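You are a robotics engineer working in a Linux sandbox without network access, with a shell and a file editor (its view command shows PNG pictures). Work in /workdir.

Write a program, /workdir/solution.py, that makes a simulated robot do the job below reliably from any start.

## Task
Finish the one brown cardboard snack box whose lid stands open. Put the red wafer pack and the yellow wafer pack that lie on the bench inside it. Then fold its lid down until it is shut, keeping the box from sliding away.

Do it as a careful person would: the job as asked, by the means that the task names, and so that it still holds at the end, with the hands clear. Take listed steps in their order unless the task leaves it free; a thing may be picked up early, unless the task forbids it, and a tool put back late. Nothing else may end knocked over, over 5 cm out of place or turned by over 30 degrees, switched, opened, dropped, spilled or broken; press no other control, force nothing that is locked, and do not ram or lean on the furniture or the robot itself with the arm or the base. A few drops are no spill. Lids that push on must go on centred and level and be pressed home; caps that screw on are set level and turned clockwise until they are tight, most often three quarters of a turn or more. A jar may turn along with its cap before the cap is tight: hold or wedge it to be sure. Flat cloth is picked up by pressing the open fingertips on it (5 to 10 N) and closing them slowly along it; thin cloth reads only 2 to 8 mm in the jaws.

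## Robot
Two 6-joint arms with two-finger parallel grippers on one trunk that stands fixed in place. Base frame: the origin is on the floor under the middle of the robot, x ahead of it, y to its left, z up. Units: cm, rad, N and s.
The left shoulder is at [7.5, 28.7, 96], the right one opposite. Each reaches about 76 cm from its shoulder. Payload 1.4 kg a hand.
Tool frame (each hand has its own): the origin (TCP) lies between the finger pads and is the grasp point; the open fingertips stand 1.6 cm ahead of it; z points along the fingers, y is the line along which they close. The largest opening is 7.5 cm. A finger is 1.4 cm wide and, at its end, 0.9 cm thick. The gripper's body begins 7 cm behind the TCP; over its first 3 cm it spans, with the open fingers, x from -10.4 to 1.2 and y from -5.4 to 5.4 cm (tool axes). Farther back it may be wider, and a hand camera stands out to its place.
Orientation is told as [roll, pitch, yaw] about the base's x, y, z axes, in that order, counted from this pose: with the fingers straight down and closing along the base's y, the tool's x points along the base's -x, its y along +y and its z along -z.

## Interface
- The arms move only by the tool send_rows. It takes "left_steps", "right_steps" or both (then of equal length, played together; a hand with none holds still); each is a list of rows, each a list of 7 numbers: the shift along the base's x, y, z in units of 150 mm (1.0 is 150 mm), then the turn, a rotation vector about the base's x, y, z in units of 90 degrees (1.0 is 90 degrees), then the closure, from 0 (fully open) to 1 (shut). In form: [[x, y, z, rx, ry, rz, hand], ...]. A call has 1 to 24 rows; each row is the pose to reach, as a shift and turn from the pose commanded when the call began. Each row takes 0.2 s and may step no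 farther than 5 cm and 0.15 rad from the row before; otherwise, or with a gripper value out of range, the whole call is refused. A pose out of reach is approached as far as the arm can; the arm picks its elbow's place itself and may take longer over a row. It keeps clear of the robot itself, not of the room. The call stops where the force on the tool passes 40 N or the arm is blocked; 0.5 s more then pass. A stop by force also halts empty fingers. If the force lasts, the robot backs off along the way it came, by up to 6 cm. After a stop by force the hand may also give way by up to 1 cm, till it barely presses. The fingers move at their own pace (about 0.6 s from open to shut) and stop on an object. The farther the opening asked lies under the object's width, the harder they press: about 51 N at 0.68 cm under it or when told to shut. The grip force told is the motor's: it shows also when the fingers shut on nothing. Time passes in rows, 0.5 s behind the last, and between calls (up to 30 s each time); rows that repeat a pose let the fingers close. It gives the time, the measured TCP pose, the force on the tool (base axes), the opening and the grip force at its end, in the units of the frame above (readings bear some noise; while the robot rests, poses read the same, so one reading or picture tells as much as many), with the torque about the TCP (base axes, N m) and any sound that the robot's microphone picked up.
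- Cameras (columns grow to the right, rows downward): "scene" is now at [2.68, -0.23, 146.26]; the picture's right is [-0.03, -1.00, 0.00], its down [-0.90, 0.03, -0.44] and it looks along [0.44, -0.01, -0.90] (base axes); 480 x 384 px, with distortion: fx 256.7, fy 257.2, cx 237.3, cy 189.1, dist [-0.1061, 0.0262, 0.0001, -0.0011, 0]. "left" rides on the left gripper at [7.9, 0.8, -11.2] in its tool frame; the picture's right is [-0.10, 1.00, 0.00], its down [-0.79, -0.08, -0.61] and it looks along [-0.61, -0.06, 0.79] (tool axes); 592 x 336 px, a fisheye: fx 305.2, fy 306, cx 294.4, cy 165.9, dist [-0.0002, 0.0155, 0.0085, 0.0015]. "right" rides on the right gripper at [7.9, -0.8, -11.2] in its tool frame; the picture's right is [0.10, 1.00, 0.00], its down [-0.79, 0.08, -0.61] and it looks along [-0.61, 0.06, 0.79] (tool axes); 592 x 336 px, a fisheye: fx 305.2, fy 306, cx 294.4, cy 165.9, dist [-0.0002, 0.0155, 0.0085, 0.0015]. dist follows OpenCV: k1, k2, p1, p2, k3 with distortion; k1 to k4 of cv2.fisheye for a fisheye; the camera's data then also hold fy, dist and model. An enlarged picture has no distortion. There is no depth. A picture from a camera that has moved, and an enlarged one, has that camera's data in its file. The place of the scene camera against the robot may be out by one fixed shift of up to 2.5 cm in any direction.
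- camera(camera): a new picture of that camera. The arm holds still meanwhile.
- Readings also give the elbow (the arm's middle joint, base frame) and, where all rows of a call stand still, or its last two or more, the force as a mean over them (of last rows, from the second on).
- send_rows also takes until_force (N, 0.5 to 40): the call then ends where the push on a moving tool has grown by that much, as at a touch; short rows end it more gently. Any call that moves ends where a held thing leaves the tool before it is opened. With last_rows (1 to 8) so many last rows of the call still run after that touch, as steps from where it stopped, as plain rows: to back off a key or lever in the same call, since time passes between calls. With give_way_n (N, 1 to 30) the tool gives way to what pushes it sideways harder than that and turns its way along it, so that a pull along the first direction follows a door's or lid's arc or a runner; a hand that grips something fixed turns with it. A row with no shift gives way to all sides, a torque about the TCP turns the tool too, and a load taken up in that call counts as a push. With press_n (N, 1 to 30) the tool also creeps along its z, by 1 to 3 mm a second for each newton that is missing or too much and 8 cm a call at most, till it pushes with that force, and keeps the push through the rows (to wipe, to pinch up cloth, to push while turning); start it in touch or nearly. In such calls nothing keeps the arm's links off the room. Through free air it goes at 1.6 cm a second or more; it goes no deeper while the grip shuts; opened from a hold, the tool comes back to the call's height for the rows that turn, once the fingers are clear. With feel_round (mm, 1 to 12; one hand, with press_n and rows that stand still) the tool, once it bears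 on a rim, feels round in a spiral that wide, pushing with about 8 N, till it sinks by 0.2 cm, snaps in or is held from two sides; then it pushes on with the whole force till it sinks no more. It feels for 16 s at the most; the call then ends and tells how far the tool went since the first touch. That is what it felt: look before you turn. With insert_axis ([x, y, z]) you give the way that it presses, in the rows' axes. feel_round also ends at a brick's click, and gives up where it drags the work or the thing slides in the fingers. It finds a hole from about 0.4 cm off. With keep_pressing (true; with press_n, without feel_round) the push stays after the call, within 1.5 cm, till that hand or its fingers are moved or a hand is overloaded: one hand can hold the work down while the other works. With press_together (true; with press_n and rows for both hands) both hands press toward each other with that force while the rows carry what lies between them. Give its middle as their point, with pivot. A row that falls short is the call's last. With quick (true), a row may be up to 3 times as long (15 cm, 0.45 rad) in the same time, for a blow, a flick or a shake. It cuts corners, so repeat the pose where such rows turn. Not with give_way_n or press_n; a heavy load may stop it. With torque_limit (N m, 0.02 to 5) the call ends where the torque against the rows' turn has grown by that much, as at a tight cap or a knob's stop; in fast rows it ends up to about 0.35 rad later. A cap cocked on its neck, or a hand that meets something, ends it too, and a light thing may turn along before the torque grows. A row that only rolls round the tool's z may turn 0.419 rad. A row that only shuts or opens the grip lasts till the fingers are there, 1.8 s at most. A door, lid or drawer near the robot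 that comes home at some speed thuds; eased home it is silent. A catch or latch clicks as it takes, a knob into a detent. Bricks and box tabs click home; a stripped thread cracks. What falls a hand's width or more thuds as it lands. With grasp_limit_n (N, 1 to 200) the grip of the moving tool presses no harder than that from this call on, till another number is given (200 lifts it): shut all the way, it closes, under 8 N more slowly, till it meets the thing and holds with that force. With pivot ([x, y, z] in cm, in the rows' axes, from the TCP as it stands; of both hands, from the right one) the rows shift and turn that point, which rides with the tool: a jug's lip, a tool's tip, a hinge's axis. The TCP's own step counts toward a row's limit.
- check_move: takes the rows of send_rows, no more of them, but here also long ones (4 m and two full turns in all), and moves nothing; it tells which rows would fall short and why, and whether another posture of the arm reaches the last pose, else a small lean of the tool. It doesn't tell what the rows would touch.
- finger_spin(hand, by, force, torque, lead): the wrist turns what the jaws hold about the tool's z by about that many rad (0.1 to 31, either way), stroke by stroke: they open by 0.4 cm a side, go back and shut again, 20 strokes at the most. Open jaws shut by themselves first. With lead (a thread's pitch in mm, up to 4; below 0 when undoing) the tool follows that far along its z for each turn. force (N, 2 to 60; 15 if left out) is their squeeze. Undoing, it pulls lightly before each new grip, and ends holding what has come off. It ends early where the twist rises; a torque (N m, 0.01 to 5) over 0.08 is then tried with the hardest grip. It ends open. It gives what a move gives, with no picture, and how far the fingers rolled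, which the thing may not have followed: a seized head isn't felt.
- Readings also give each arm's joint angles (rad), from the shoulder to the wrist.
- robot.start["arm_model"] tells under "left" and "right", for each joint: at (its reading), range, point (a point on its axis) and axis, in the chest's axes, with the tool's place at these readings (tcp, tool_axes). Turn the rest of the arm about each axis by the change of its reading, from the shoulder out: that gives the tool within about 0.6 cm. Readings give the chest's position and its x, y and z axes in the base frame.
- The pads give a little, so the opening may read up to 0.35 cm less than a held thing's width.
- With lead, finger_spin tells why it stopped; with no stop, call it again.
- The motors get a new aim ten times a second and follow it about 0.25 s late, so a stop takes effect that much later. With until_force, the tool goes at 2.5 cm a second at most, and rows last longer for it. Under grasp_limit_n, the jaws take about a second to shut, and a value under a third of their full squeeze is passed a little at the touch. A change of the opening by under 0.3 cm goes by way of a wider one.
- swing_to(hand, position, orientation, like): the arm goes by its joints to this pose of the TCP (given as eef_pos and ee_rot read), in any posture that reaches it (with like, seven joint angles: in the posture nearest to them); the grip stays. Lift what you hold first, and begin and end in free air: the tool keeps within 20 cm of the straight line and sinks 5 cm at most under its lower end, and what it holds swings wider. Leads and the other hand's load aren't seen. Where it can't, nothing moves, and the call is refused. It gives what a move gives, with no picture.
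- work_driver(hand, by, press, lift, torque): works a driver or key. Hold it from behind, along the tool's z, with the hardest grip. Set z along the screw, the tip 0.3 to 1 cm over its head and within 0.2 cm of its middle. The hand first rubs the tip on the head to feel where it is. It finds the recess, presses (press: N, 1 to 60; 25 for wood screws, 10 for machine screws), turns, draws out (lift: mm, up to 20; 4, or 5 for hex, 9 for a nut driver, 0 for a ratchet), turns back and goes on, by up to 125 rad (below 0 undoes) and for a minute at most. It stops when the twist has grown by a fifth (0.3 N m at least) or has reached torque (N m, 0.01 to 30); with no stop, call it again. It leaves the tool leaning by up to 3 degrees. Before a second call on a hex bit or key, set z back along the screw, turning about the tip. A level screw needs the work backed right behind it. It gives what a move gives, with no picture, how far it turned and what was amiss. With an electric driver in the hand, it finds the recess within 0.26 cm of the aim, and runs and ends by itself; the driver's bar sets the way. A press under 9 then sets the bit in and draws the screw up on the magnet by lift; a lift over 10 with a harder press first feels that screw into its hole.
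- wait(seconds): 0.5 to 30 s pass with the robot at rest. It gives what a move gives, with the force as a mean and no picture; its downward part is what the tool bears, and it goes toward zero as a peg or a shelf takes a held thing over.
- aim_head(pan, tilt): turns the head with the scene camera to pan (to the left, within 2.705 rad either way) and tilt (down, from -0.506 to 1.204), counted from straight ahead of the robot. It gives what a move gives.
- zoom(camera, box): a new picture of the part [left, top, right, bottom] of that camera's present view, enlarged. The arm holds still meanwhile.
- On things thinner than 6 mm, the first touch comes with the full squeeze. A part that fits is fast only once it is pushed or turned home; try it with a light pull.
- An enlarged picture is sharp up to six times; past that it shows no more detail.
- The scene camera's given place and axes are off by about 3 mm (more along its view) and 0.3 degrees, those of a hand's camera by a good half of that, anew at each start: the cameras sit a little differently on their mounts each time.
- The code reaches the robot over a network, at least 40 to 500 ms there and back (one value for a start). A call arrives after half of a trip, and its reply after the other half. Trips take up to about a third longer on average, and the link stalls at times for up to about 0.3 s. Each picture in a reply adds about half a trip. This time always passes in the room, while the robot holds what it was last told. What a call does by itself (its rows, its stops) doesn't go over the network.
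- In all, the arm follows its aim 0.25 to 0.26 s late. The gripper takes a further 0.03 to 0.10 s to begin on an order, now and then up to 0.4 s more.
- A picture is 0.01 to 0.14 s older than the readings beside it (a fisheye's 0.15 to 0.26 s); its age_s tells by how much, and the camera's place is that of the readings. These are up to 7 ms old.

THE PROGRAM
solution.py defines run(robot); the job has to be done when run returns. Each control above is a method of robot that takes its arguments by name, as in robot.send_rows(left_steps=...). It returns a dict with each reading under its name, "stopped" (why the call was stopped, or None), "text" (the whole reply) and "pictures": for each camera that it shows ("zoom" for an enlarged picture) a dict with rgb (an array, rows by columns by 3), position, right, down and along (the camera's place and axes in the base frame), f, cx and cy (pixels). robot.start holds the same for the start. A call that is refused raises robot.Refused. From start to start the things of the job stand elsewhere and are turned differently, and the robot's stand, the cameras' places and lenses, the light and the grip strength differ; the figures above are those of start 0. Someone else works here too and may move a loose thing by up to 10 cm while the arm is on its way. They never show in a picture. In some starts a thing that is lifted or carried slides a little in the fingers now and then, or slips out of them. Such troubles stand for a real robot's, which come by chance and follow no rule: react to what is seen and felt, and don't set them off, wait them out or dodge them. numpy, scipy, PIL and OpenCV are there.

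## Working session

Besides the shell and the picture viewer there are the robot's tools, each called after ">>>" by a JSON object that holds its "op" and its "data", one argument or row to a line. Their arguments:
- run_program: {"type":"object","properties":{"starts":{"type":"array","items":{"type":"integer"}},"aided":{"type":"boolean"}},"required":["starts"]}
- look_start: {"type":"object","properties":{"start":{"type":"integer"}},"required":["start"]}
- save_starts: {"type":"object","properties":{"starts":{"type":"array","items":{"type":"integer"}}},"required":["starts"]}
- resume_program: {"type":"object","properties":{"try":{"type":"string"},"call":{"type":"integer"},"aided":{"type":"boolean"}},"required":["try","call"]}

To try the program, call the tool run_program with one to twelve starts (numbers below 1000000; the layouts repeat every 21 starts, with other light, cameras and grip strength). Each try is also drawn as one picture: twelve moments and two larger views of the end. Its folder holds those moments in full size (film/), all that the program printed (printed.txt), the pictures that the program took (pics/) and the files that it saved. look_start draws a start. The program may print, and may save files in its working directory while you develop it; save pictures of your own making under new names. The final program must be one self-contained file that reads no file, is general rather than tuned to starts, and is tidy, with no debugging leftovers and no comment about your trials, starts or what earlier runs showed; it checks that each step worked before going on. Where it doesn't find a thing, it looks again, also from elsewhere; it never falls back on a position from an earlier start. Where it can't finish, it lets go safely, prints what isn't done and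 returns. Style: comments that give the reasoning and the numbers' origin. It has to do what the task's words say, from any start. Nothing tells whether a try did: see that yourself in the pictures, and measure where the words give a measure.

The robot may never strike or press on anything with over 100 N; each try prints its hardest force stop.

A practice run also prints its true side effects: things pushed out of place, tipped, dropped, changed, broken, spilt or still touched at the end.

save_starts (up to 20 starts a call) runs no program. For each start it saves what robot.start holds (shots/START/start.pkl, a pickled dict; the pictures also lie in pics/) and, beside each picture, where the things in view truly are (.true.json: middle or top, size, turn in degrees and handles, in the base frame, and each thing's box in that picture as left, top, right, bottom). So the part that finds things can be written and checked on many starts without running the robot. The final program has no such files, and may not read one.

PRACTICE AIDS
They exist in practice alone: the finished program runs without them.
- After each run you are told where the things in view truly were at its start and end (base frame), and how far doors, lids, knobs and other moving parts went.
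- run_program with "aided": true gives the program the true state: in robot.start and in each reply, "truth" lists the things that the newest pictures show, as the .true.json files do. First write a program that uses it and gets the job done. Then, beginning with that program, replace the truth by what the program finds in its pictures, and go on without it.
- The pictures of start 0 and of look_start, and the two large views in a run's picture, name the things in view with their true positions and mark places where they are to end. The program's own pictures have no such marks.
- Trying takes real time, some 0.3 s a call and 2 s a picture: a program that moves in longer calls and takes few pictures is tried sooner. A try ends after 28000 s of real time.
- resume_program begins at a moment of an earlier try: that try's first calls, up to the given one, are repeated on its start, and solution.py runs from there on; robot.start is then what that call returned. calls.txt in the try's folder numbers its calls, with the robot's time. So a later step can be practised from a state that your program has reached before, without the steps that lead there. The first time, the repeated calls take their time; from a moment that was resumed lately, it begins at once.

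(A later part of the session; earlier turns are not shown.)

```bash
cd /workdir; ls; ls src dev runs; cat dev/build.sh; cat src/a_geometry.py
```

```text
dev
pics
runs
shots
solution.py
src
start0
tab.py
dev:
__pycache__
build.sh
err.pkl
kin.py
mv.py
sol.py
t1.py
t2.py
t3.py
tp.py
viewhand.py
vis.py

runs:
002_start1
004_start0
005_start0
006_start0
007_start1
007_start12
007_start14
007_start16
007_start17
007_start18
007_start19
007_start2
007_start3
007_start5
007_start6
007_start9
008_start7

src:
a_geometry.py
c_planning.py
#!/bin/bash
cd /workdir/src; cat [a-z]_*.py > /workdir/dev/sol.py
"""Put the red and the yellow wafer pack into the open snack box and fold its lid shut.

The head camera finds the things on the bench.  Its place is uncertain by 2.5 cm and the hands
lie some degrees off their readings, so each hand measures a thing again with its own camera
just before it works on it.  Both fit the edges of a model of the box or pack to the picture.
The bench lies near the end of the arms' reach, so hand poses are searched for, with a model of
the arm and the hand, rather than fixed.  Units: cm, rad, N.
"""
import itertools
from collections import namedtuple

import cv2
import numpy as np
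from scipy.spatial.transform import Rotation

# ------------------------------------------------------------------------------- geometry

X, Y, Z = np.eye(3)
DOWN = np.diag([-1.0, 1.0, -1.0])        # the tool's axes at roll = pitch = yaw = 0
SIDE = {"left": 1.0, "right": -1.0}
OTHER = {"left": "right", "right": "left"}
rad = np.radians

# A place and the matrix whose columns are the axes there; both may be stacks of many.
Pose = namedtuple("Pose", "p R")


def unit(v):
    return v / np.linalg.norm(v, axis=-1, keepdims=True)


def rot(vector):
    return Rotation.from_rotvec(vector).as_matrix()


def turn(axis, angles):
    return rot(np.multiply.outer(angles, axis))


def rotvec(R):
    return Rotation.from_matrix(R).as_rotvec()


def apply(R, v):
    return (R @ np.asarray(v, float)[..., None])[..., 0]


def compose(a, b):
    """The pose b, which is told in the frame a, in the frame that a is told in."""
    return Pose(a.p + apply(a.R, b.p), a.R @ b.R)


def invert(a):
    back = np.swapaxes(a.R, -1, -2)
    return Pose(-apply(back, a.p), back)


def shifted(pose, by):
    return Pose(pose.p + by, pose.R)


def take(poses, index):
    return Pose(poses.p[index], poses.R[index])


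def stack(poses):
    return Pose(np.array([a.p for a in poses]), np.array([a.R for a in poses]))


def to_world(pose, points):
    """Points (n, 3) of a frame in the world; of a stack of N frames, (N, n, 3)."""
    return points @ np.swapaxes(pose.R, -1, -2) + pose.p[..., None, :]


def to_local(pose, points):
    return (points - pose.p) @ pose.R


def yaw_of(R):
    return np.arctan2(R[1, 0], R[0, 0])


def grid(*values):
    """All combinations of the values, as one flat array for each."""
    return [a.ravel() for a in np.meshgrid(*values, indexing="ij")]


# ------------------------------------------------------------------------------ the things

# The box's frame: origin under the middle of its floor, x along the hinge, y toward the hinge.
# Its measures come from fitting this model to enlarged pictures of it.
BOX_X, BOX_Y, BOX_H = 6.87, 5.8, 6.42    # half length, half width and height, outside
ROOM_X, ROOM_Y = 6.45, 5.5               # half length and half width, inside
FLOOR = 0.1                              # thickness of the card
HINGE = np.array([0.0, 5.87, 6.59])
LID_X, LID_LENGTH, FLAP = 7.02, 11.72, 2.97
LID_OPEN = rad(117.4)                    # where the open lid rests by its own weight
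PACK = np.array([4.6, 2.0, 1.0])         # half sizes of a wafer pack
STRIPE = -1.1                            # where its label turns white, across its width

Box = namedtuple("Box", "pose lid")
Block = namedtuple("Block", "pose half")


def lid_frame(angle):
    """In the box's frame: x along the hinge, -y toward the lid's free edge, z out of its top."""
    return Pose(HINGE, turn(X, -angle))


def corners(half):
    return np.array(list(itertools.product((-1, 1), repeat=3))) * half


def lying(pack):
    """A pack as a block with its x along the pack's length and its z most nearly upward."""
    up = 1 + np.abs(pack.R[2, 1:]).argmax()
    x, z = pack.R[:, 0], pack.R[:, up] * np.sign(pack.R[2, up])
    return Block(Pose(pack.p, np.column_stack([x, np.cross(z, x), z])), PACK[[0, 3 - up, up]])


def outside(*excess):
    """Signed distance to a block from how far a point exceeds its half size along each axis."""
    return (np.sqrt(sum(np.maximum(e, 0) ** 2 for e in excess))
            + np.minimum(np.maximum.reduce(excess), 0))


def block_distance(block, points):
    return outside(*np.moveaxis(np.abs(to_local(block.pose, points)) - block.half, -1, 0))


def wall_distance(box, points):
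    x, y, z = np.moveaxis(np.abs(to_local(box.pose, points)), -1, 0)
    ring = np.maximum(outside(x - BOX_X, y - BOX_Y), np.minimum(ROOM_X - x, ROOM_Y - y))
    return outside(ring, z - BOX_H)


def lid_distance(box, points):
    x, y, z = np.moveaxis(to_local(compose(box.pose, lid_frame(box.lid)), points), -1, 0)
    solid = outside(np.abs(x) - LID_X, np.abs(y + LID_LENGTH / 2) - LID_LENGTH / 2,
                    np.abs(z + FLAP / 2) - FLAP / 2)
    hollow = np.minimum.reduce([LID_X - np.abs(x), y + LID_LENGTH, -z]) - 2 * FLOOR
    return np.maximum(solid, hollow)


# ------------------------------------------------------------------------------- the robot

# Link lengths and joint ranges, from robot.start["arm_model"] (both arms are built alike).
BASE = np.array([6.0, 30.0, 96.0])       # on the left arm's first axis, at shoulder height
SHOULDER, UPPER_ARM, FOREARM = 2.0, 26.4, np.array([24.5, 6.0])
WRIST_LINK = 7.4
WRIST = np.array([-4.4, 0.0, -16.63])    # where the last two axes meet, in the tool's frame
LOWEST = np.array([-2.583, -1.536, 0.035, -1.536, 0.035, -2.059])
HIGHEST = np.array([3.019, 2.059, 3.054, 1.536, 3.107, 2.059])
FULL_OPENING = 7.5
TIP = np.array([0.0, 0.0, 1.6])

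# A finger is a triangular wedge.  Rows, measured in side views of the hand: z, least x, greatest
# x, thickness.
FINGER = np.array([[-6.8, -9.6, 0.7, 2.3], [-5.9, -9.6, 0.7, 2.3], [-4.6, -7.8, 0.7, 2.3],
                   [-3.4, -5.8, 0.7, 1.9], [-1.75, -3.7, 0.7, 1.35], [0.2, -1.9, 0.65, 0.85],
                   [1.6, -0.5, 0.6, 0.5]])
# Balls (x, y, z, radius) that cover the rest of the hand, from the same views.
PALM = np.array(
    [(x, y, -7.8, 1.3) for x in np.linspace(-8.8, -0.3, 6) for y in np.linspace(-3.6, 3.6, 5)]
    + [(-4.4, 0, -11, 3.3), (-4.4, 0, -14, 3.3), (-8.3, 0, -10, 1.8)]      # motor
    + [(x, 0, -12.7, 1.0) for x in np.arange(0.5, 7, 1.2)]                 # camera's stalk
    + [(8.5, 0, -12, 2.2)])                                                # camera


def finger_points(width):
    """Points about 0.8 cm apart on the outer faces and along the edges of both fingers."""
    points = []
    for z in np.linspace(FINGER[-1, 0], FINGER[0, 0], 12):
        low, high, thick = (np.interp(z, FINGER[:, 0], FINGER[:, k]) for k in (1, 2, 3))
        points += [(x, width / 2 + thick, z) for x in np.linspace(low, high, 2 + int(high - low))]
        points += [(x, width / 2 + t, z) for x in (low, high) for t in (0, thick / 2)]
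    points = np.array(points)
    return np.concatenate([points, points * [1, -1, 1]])


def joints_for(side, pose):
    """Joint angles for tool poses (elbow up), and the cm that the arm could stretch farther."""
    wrist = pose.p + apply(pose.R, WRIST) - BASE * [1, SIDE[side], 1]
    heading = np.arctan2(wrist[..., 1], wrist[..., 0])
    R = turn(Z, -heading) @ pose.R                     # the arm now lies in the x-z plane
    pitch = np.arctan2(-R[..., 0, 2], -R[..., 2, 2])
    lean = np.arcsin(np.clip(R[..., 1, 2], -1, 1))
    rest = turn(X, -lean) @ turn(Y, -pitch) @ R @ DOWN
    roll = np.arctan2(rest[..., 1, 0], rest[..., 0, 0])
    out = np.hypot(wrist[..., 0], wrist[..., 1]) - SHOULDER + WRIST_LINK * np.sin(pitch)
    up = wrist[..., 2] + WRIST_LINK * np.cos(pitch)
    span, fore = np.hypot(out, up), np.hypot(*FOREARM)
    bend = np.arccos(np.clip((span**2 - UPPER_ARM**2 - fore**2) / (2 * UPPER_ARM * fore), -1, 1))
    shoulder = np.arctan2(out, up) - np.arctan2(fore * np.sin(bend), UPPER_ARM + fore * np.cos(bend))
    elbow = bend + np.arctan2(FOREARM[1], FOREARM[0])
    s = SIDE[side]
    q = np.stack([-s * heading, shoulder, elbow, pitch - shoulder - elbow + np.pi,
                  np.pi / 2 + s * lean, s * roll], -1)
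    return q, UPPER_ARM + fore - span


def arm_at(side, q):
    """For joint angles: the tool's pose, and balls (centres, radii) that cover the arm."""
    s = SIDE[side]
    q = np.moveaxis(q, -1, 0)
    R = turn(Z, -s * q[0])
    shoulder = BASE * [1, s, 1] + apply(R, SHOULDER * X)
    R = R @ turn(Y, q[1])
    elbow = shoulder + apply(R, UPPER_ARM * Z)
    R = R @ turn(Y, q[2] - np.pi / 2)
    knuckle = elbow + apply(R, [FOREARM[0], 0, FOREARM[1]])
    R = R @ turn(Y, q[3] - np.pi / 2)
    wrist, outward = knuckle - apply(R, WRIST_LINK * Z), R[..., 0]
    R = R @ turn(X, s * (q[4] - np.pi / 2)) @ turn(Z, s * q[5]) @ DOWN
    # The wrist's second motor, 3.8 cm in radius, stands 9.7 cm out along its axis.
    balls = [wrist, wrist + 5 * outward, wrist + 7.5 * outward, (wrist + knuckle) / 2 + 2 * outward]
    balls += [knuckle + t * (elbow - knuckle) for t in np.linspace(0, 1, 6)]
    return Pose(wrist - apply(R, WRIST), R), np.stack(balls, -2), np.full(len(balls), 4.3)
```

```bash
cd /workdir; cat src/c_planning.py; cat dev/tp.py
```

```text
# -------------------------------------------------------------------------------- planning

GRIP_OPENING = 6.2       # about 1 cm on either side of a pack
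RELEASE_GAP = 0.9        # the jaws part by this much to let go: there is little room in the box
HOVER = 7.0              # a hand looks at a pack from this far back along its fingers
RELAY_COST = 4.0         # plans are rated in cm of drop; a second grip is worth so much

Plan = namedtuple("Plan", "cost arm grasp spot")
Release = namedtuple("Release", "cost pose entry landing")


class Room:
    """What is known of the bench, in the frame of the head camera's pictures."""

    def __init__(self, box, packs):
        self.box, self.packs = box, packs
        self.bench = box.pose.p[2]

    def without(self, colour):
        return Room(self.box, {c: pack for c, pack in self.packs.items() if c != colour})

    def having(self, colour, pack):
        return Room(self.box, {**self.packs, colour: pack})

    def in_box(self, pack):
        """Whether the pack lies between the walls and leaves the lid room to shut."""
        points = to_local(self.box.pose, to_world(pack, corners(PACK)))
        return bool((np.abs(points).max(0) < [BOX_X + 0.6, BOX_Y + 0.6, BOX_H]).all())

    def distance(self, points):
        """From the box and the packs; the bench is left to the caller."""
        return np.minimum.reduce([wall_distance(self.box, points), lid_distance(self.box, points)]
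                                 + [block_distance(lying(a), points) for a in self.packs.values()])


class Arm:
    """An arm, with the shift and twist from its readings to where it is in the room's frame."""

    def __init__(self, side):
        self.side = side
        self.shift, self.twist = np.zeros(3), np.eye(3)

    def to_reading(self, pose):
        return Pose(pose.p - self.shift, self.twist.T @ pose.R)

    def from_reading(self, pose):
        return Pose(pose.p + self.shift, self.twist @ pose.R)

    def joints(self, pose):
        return joints_for(self.side, self.to_reading(pose))[0]

    def reach(self, pose):
        """The cm of stretch to spare; 0.05 rad left in a joint counts as 1 cm."""
        q, stretch = joints_for(self.side, self.to_reading(pose))
        return np.minimum(stretch, 20 * np.minimum(q - LOWEST, HIGHEST - q).min(-1))

    def heading(self, point):
        return np.arctan2(point[1] - SIDE[self.side] * BASE[1], point[0] - BASE[0])

    def balls(self, pose):
        """Centres and radii of the balls that cover the arm and the hand but for its fingers."""
        read, centres, radii = arm_at(self.side, self.joints(pose))
        centres = (centres - read.p[..., None, :]) @ self.twist.T + pose.p[..., None, :]
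        return (np.concatenate([to_world(pose, PALM[:, :3]), centres], -2),
                np.concatenate([PALM[:, 3], radii]))

    def outline(self, pose, width):
        """The same with a few balls more for the fingers: to keep the two arms apart."""
        centres, radii = self.balls(pose)
        fingers = np.array([(x, s * (width / 2 + 0.5), z) for s in (-1, 1)
                            for x, z in ((0, 0.5), (-1.3, -2), (-1, -5), (-4, -4.5), (-7.5, -5.8))])
        return (np.concatenate([centres, to_world(pose, fingers)], -2),
                np.concatenate([radii, np.full(len(fingers), 1.9)]))

    def clearance(self, room, pose, width, held=None):
        """How far the arm and its load are from the things.  Fingers and load may near the bench."""
        points = finger_points(width)
        if held is not None:
            points = np.concatenate([points, block_points(held)])
        centres, radii = self.balls(pose)
        rest = np.minimum(room.distance(centres), centres[..., 2] - room.bench) - radii
        return np.minimum(room.distance(to_world(pose, points)).min(-1), rest.min(-1))


def block_points(block):
    """Points on the four long edges of a block."""
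    along, across, up = grid(np.linspace(-1, 1, 11), (-1, 1), (-1, 1))
    return to_world(block.pose, np.column_stack([along, across, up]) * block.half)


def low_points(width, held=None):
    """The points of the tool that can come nearest to the bench: fingertips and load."""
    tips = np.array([(x, s * (width / 2 + t), TIP[2])
                     for x in FINGER[-1, 1:3] for s in (-1, 1) for t in (0, FINGER[-1, 3])])
    return tips if held is None else np.concatenate([tips, to_world(held.pose, corners(held.half))])


def gap_between(a, b):
    """The least distance between two sets of balls, of which the first may be a stack."""
    apart = np.linalg.norm(a[0][..., :, None, :] - b[0], axis=-1) - a[1][:, None] - b[1]
    return apart.min((-2, -1))


def short_of(value, wanted):
    return np.maximum(wanted - value, 0)


def hover_of(grasp):
    return shifted(grasp, -HOVER * grasp.R[..., 2])


def lift_of(grasp):
    """Halfway between straight up and back along the fingers, which spares the arm's reach."""
    return shifted(grasp, 5.0 * unit(Z - grasp.R[..., 2]))


def held_after(grasp, pack):
    block = lying(pack)
    return Block(compose(invert(grasp), block.pose), block.half)


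def grasps(arm, room, colour):
    """Grips across the pack's width, cheapest first, as (cost, pitch, offset, pose).

    Pitching the hand along the pack costs the grip nothing, up to 44 degrees, where the camera
    nears the bench.  Rolling or skewing it worsens the grip and is only done to gain reach: at 15
    degrees of roll the upper fingertip still meets the pack's side.
    """
    block, others = lying(room.packs[colour]), room.without(colour)
    flip, pitch, roll, skew, offset = grid((0, 180), (0, 10, 20, 28, 36, 44), (-15, -10, -5, 0, 5, 10, 15),
                                           (-28, -14, 0, 14, 28), (0, -1.5, 1.5))
    R = block.pose.R @ turn(Z, rad(flip + skew)) @ turn(X, rad(roll)) @ turn(Y, -rad(pitch)) @ DOWN
    forward = apply(block.pose.R @ turn(Z, rad(flip)), X)
    # The pads' middle, 0.8 cm behind the tips, goes over the pack, the lowest tip 0.35 cm over the
    # surface that the pack lies on.
    p = block.pose.p + offset[:, None] * forward - 0.5 * apply(R, TIP)
    base = block.pose.p[2] - block.half[2]
    p[:, 2] += base + 0.35 - to_world(Pose(p, R), low_points(GRIP_OPENING))[..., 2].min(-1)
    poses = Pose(p, R)
    reach = np.minimum.reduce([arm.reach(a) for a in (poses, hover_of(poses), lift_of(poses))])
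    cost = ((roll / 10) ** 2 + (skew / 12) ** 2 + 0.2 * np.abs(offset) + 0.4 * short_of(reach, 2.0)
            + 0.5 * short_of(44, pitch + 4) / 4)
    index = np.flatnonzero(reach > 0.7)
    if not len(index):
        return []
    poses = take(poses, index)
    clear = np.minimum.reduce([arm.clearance(others, a, GRIP_OPENING)
                               for a in (poses, hover_of(poses), lift_of(poses))])
    cost = cost[index] + 1.5 * short_of(clear, 1.5)
    return [(cost[k], pitch[index[k]], offset[index[k]], take(poses, k))
            for k in np.argsort(cost) if clear[k] > 0.4]


def box_landings(room, half, side_costs):
    """Places in the box for a pack, as arrays of x, y, yaw, cost.

    Two packs fit side by side either way round.  The first is to leave room for the second;
    side_costs tells what each of its four places makes the second one cost.  Where the hand cannot
    get there, one pack goes on top of the other: 4 cm of the box's 6.4.
    """
    spots = [(x, s * y, 0) for s in (-1, 1) for y in (2.1, 2.5, 2.9) for x in (-0.8, 0, 0.8)]
    spots += [(s * x, 0, 90) for s in (-1, 1) for x in (2.2, 2.7, 3.2, 3.7)]
    spots += [(0, y, 0) for y in (-1.4, 0, 1.4)] + [(x, 0, 90) for x in (-1.4, 0, 1.4)]
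    spots += [(0, 0, yaw) for yaw in (-45, -20, 20, 45)]
    x, y, yaw = np.array(spots, float).T
    cost = 0.1 * np.abs(x) * (yaw == 0)
    inside = [pack for pack in room.packs.values() if room.in_box(pack)]
    if inside:
        landed = compose(room.box.pose, Pose(np.column_stack([x, y, 0 * x + FLOOR + 1]), turn(Z, rad(yaw))))
        outline = to_world(landed, block_points(Block(Pose(0 * Z, np.eye(3)), half * [1, 1, 0])))
        gap = block_distance(lying(inside[0]), outline).min(-1)
        cost += np.where(gap < 0.1, 5.0, short_of(gap, 0.7))
    else:
        left = np.where(yaw == 0, ROOM_Y + np.abs(y), ROOM_X + np.abs(x)) - half[1]
        beside = (left > 5.3) & np.isin(yaw, (0, 90)) & (np.hypot(x, y) > 2)
        side = np.where(yaw == 0, y > 0, 2 + (x > 0))
        cost += np.where(beside, short_of(left, 6.6) + np.asarray(side_costs)[side], 7.0)
    return x, y, rad(yaw), cost


def best_release(arm, room, held, frame, landings, bound=np.inf):
    """The pose from which the held pack drops least into one of the landings, or None.

    The pack may be let go tilted, and is raised until the hand has room.
    """
    x, y, yaw, cost = landings
    k, flip, pitch, roll = grid(np.arange(len(x)), (0, np.pi), (-20, -10, 0, 10, 20), np.arange(-32, 33, 8))
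    R = frame.R @ turn(Z, yaw[k] + flip) @ turn(Y, rad(pitch)) @ turn(X, rad(roll))
    middle = to_world(frame, np.column_stack([x[k], y[k], 0 * x[k]]))
    poses = compose(Pose(middle, R), invert(held.pose))
    width = 2 * held.half[1] + RELEASE_GAP
    lowest = to_world(poses, low_points(width, held))[..., 2].min(-1)
    rise = frame.p[2] + FLOOR + 0.2 - lowest
    poses = shifted(poses, rise[:, None] * Z)
    cost = cost[k] + rise - held.half[2] + 0.5 * (pitch / 15) ** 2 + 0.8 * (roll / 25) ** 2
    entries = shifted(poses, (BOX_H + 1.5) * Z)
    reach = np.minimum(arm.reach(poses), arm.reach(entries))
    cost = np.where(reach > 0.7, cost + 0.4 * short_of(reach, 2.0), np.inf)
    # Heights and poses are tried in the order of their cost before the clearance is known, until
    # none can beat the best.
    heights = np.arange(0, BOX_H - 1, 0.5)
    costs = cost[:, None] + heights + 0.5 * short_of(2.5, heights)
    order = np.argsort(costs, axis=None)
    best = None
    for first in range(0, min(len(order), 6000), 150):
        i, h = np.unravel_index(order[first:first + 150], costs.shape)
        if not costs[i[0], h[0]] < bound:
            break
        raised = shifted(take(poses, i), heights[h, None] * Z)
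        clear = arm.clearance(room, raised, width, held)
        for j in np.flatnonzero(clear > 0.3):
            if costs[i[j], h[j]] + 2.5 * short_of(clear[j], 0.8) < bound:
                pose, entry = take(raised, j), take(entries, i[j])
                way = Pose(np.linspace(pose.p, entry.p, 6), np.tile(pose.R, (6, 1, 1)))
                least = arm.clearance(room, way, width, held).min()
                total = costs[i[j], h[j]] + 2.5 * short_of(least, 0.8)
                if least > 0.3 and total < bound:
                    spot = k[i[j]]
                    bound, best = total, Release(total, pose, entry, (x[spot], y[spot], yaw[spot]))
    return best


def release_in_box(arm, room, held, side_costs=(0, 0, 0, 0), bound=np.inf):
    return best_release(arm, room, held, room.box.pose, box_landings(room, held.half, side_costs), bound)


def direct_plan(arms, room, colour, side_costs=(0, 0, 0, 0), bound=np.inf):
    """The cheapest way to take a pack into the box with one grip, or None."""
    best, tried = None, set()
    options = [(*grasp, arm) for arm in arms for grasp in grasps(arm, room, colour)]
    for cost, pitch, offset, grasp, arm in sorted(options, key=lambda option: option[0]):
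        if cost < bound and (arm.side, pitch, offset) not in tried:
            tried.add((arm.side, pitch, offset))
            held = held_after(grasp, room.packs[colour])
            release = release_in_box(arm, room.without(colour), held, side_costs, bound - cost)
            if release:
                bound = cost + release.cost
                best = Plan(bound, arm, grasp, None)
    return best
from sol import *
import json,time,sys
np.set_printoptions(precision=1,suppress=True,linewidth=200)
def layout(s):
    th=json.load(open(f'../shots/{s}/pics/000_scene.true.json'))['things']
    b=[t for t in th if t['name']=='snack box' and 'top' in t][0]
    ps=sorted([t for t in th if t['name']=='wafer pack'],key=lambda t:t['centre'][1])
    box=Box(Pose(np.array(b['top'])-[0,0,.1],turn(Z,rad(b['yaw']))),LID_OPEN)
    return Room(box,{c:Pose(np.array(t['centre']),turn(Z,rad(t['yaw']))) for c,t in zip(('red','yellow'),ps)})
def describe(room,colour,plan,sc=(0,0,0,0)):
    if plan is None: return 'None',None
    held=held_after(plan.grasp,room.packs[colour])
    rel=release_in_box(plan.arm,room.without(colour),held,sc)
    P=compose(rel.pose,held.pose); g=lying(room.packs[colour]).pose.R.T@plan.grasp.R
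    x,y,yaw=rel.landing
    land=compose(room.box.pose,Pose(np.array([x,y,1.1]),turn(Z,yaw)))
    return f"{plan.arm.side[0]} c{plan.cost:.1f} rel{rel.cost:.1f} p{np.degrees(np.arcsin(abs(g[0,2]))):.0f} r{np.degrees(np.arcsin(abs(g[2,1]))):.0f} land({x},{y},{np.degrees(yaw):.0f}) drop{P.p[2]-72.1:.1f} tilt{np.degrees(np.arcsin(np.abs(P.R[2,:2])))}",land
if __name__=='__main__':
  arms=[Arm('left'),Arm('right')]
  for s in range(21):
    room=layout(s); t=time.time()
    p=direct_plan(arms,room,'red'); d,land=describe(room,'red',p); t1=time.time()-t
    d2=''
    if land is not None:
        r2=room.having('red',land); d2=describe(r2,'yellow',direct_plan(arms,r2,'yellow'))[0]
    print(s,d,'|',d2,f'{t1:.1f} {time.time()-t:.1f}',flush=True)
```

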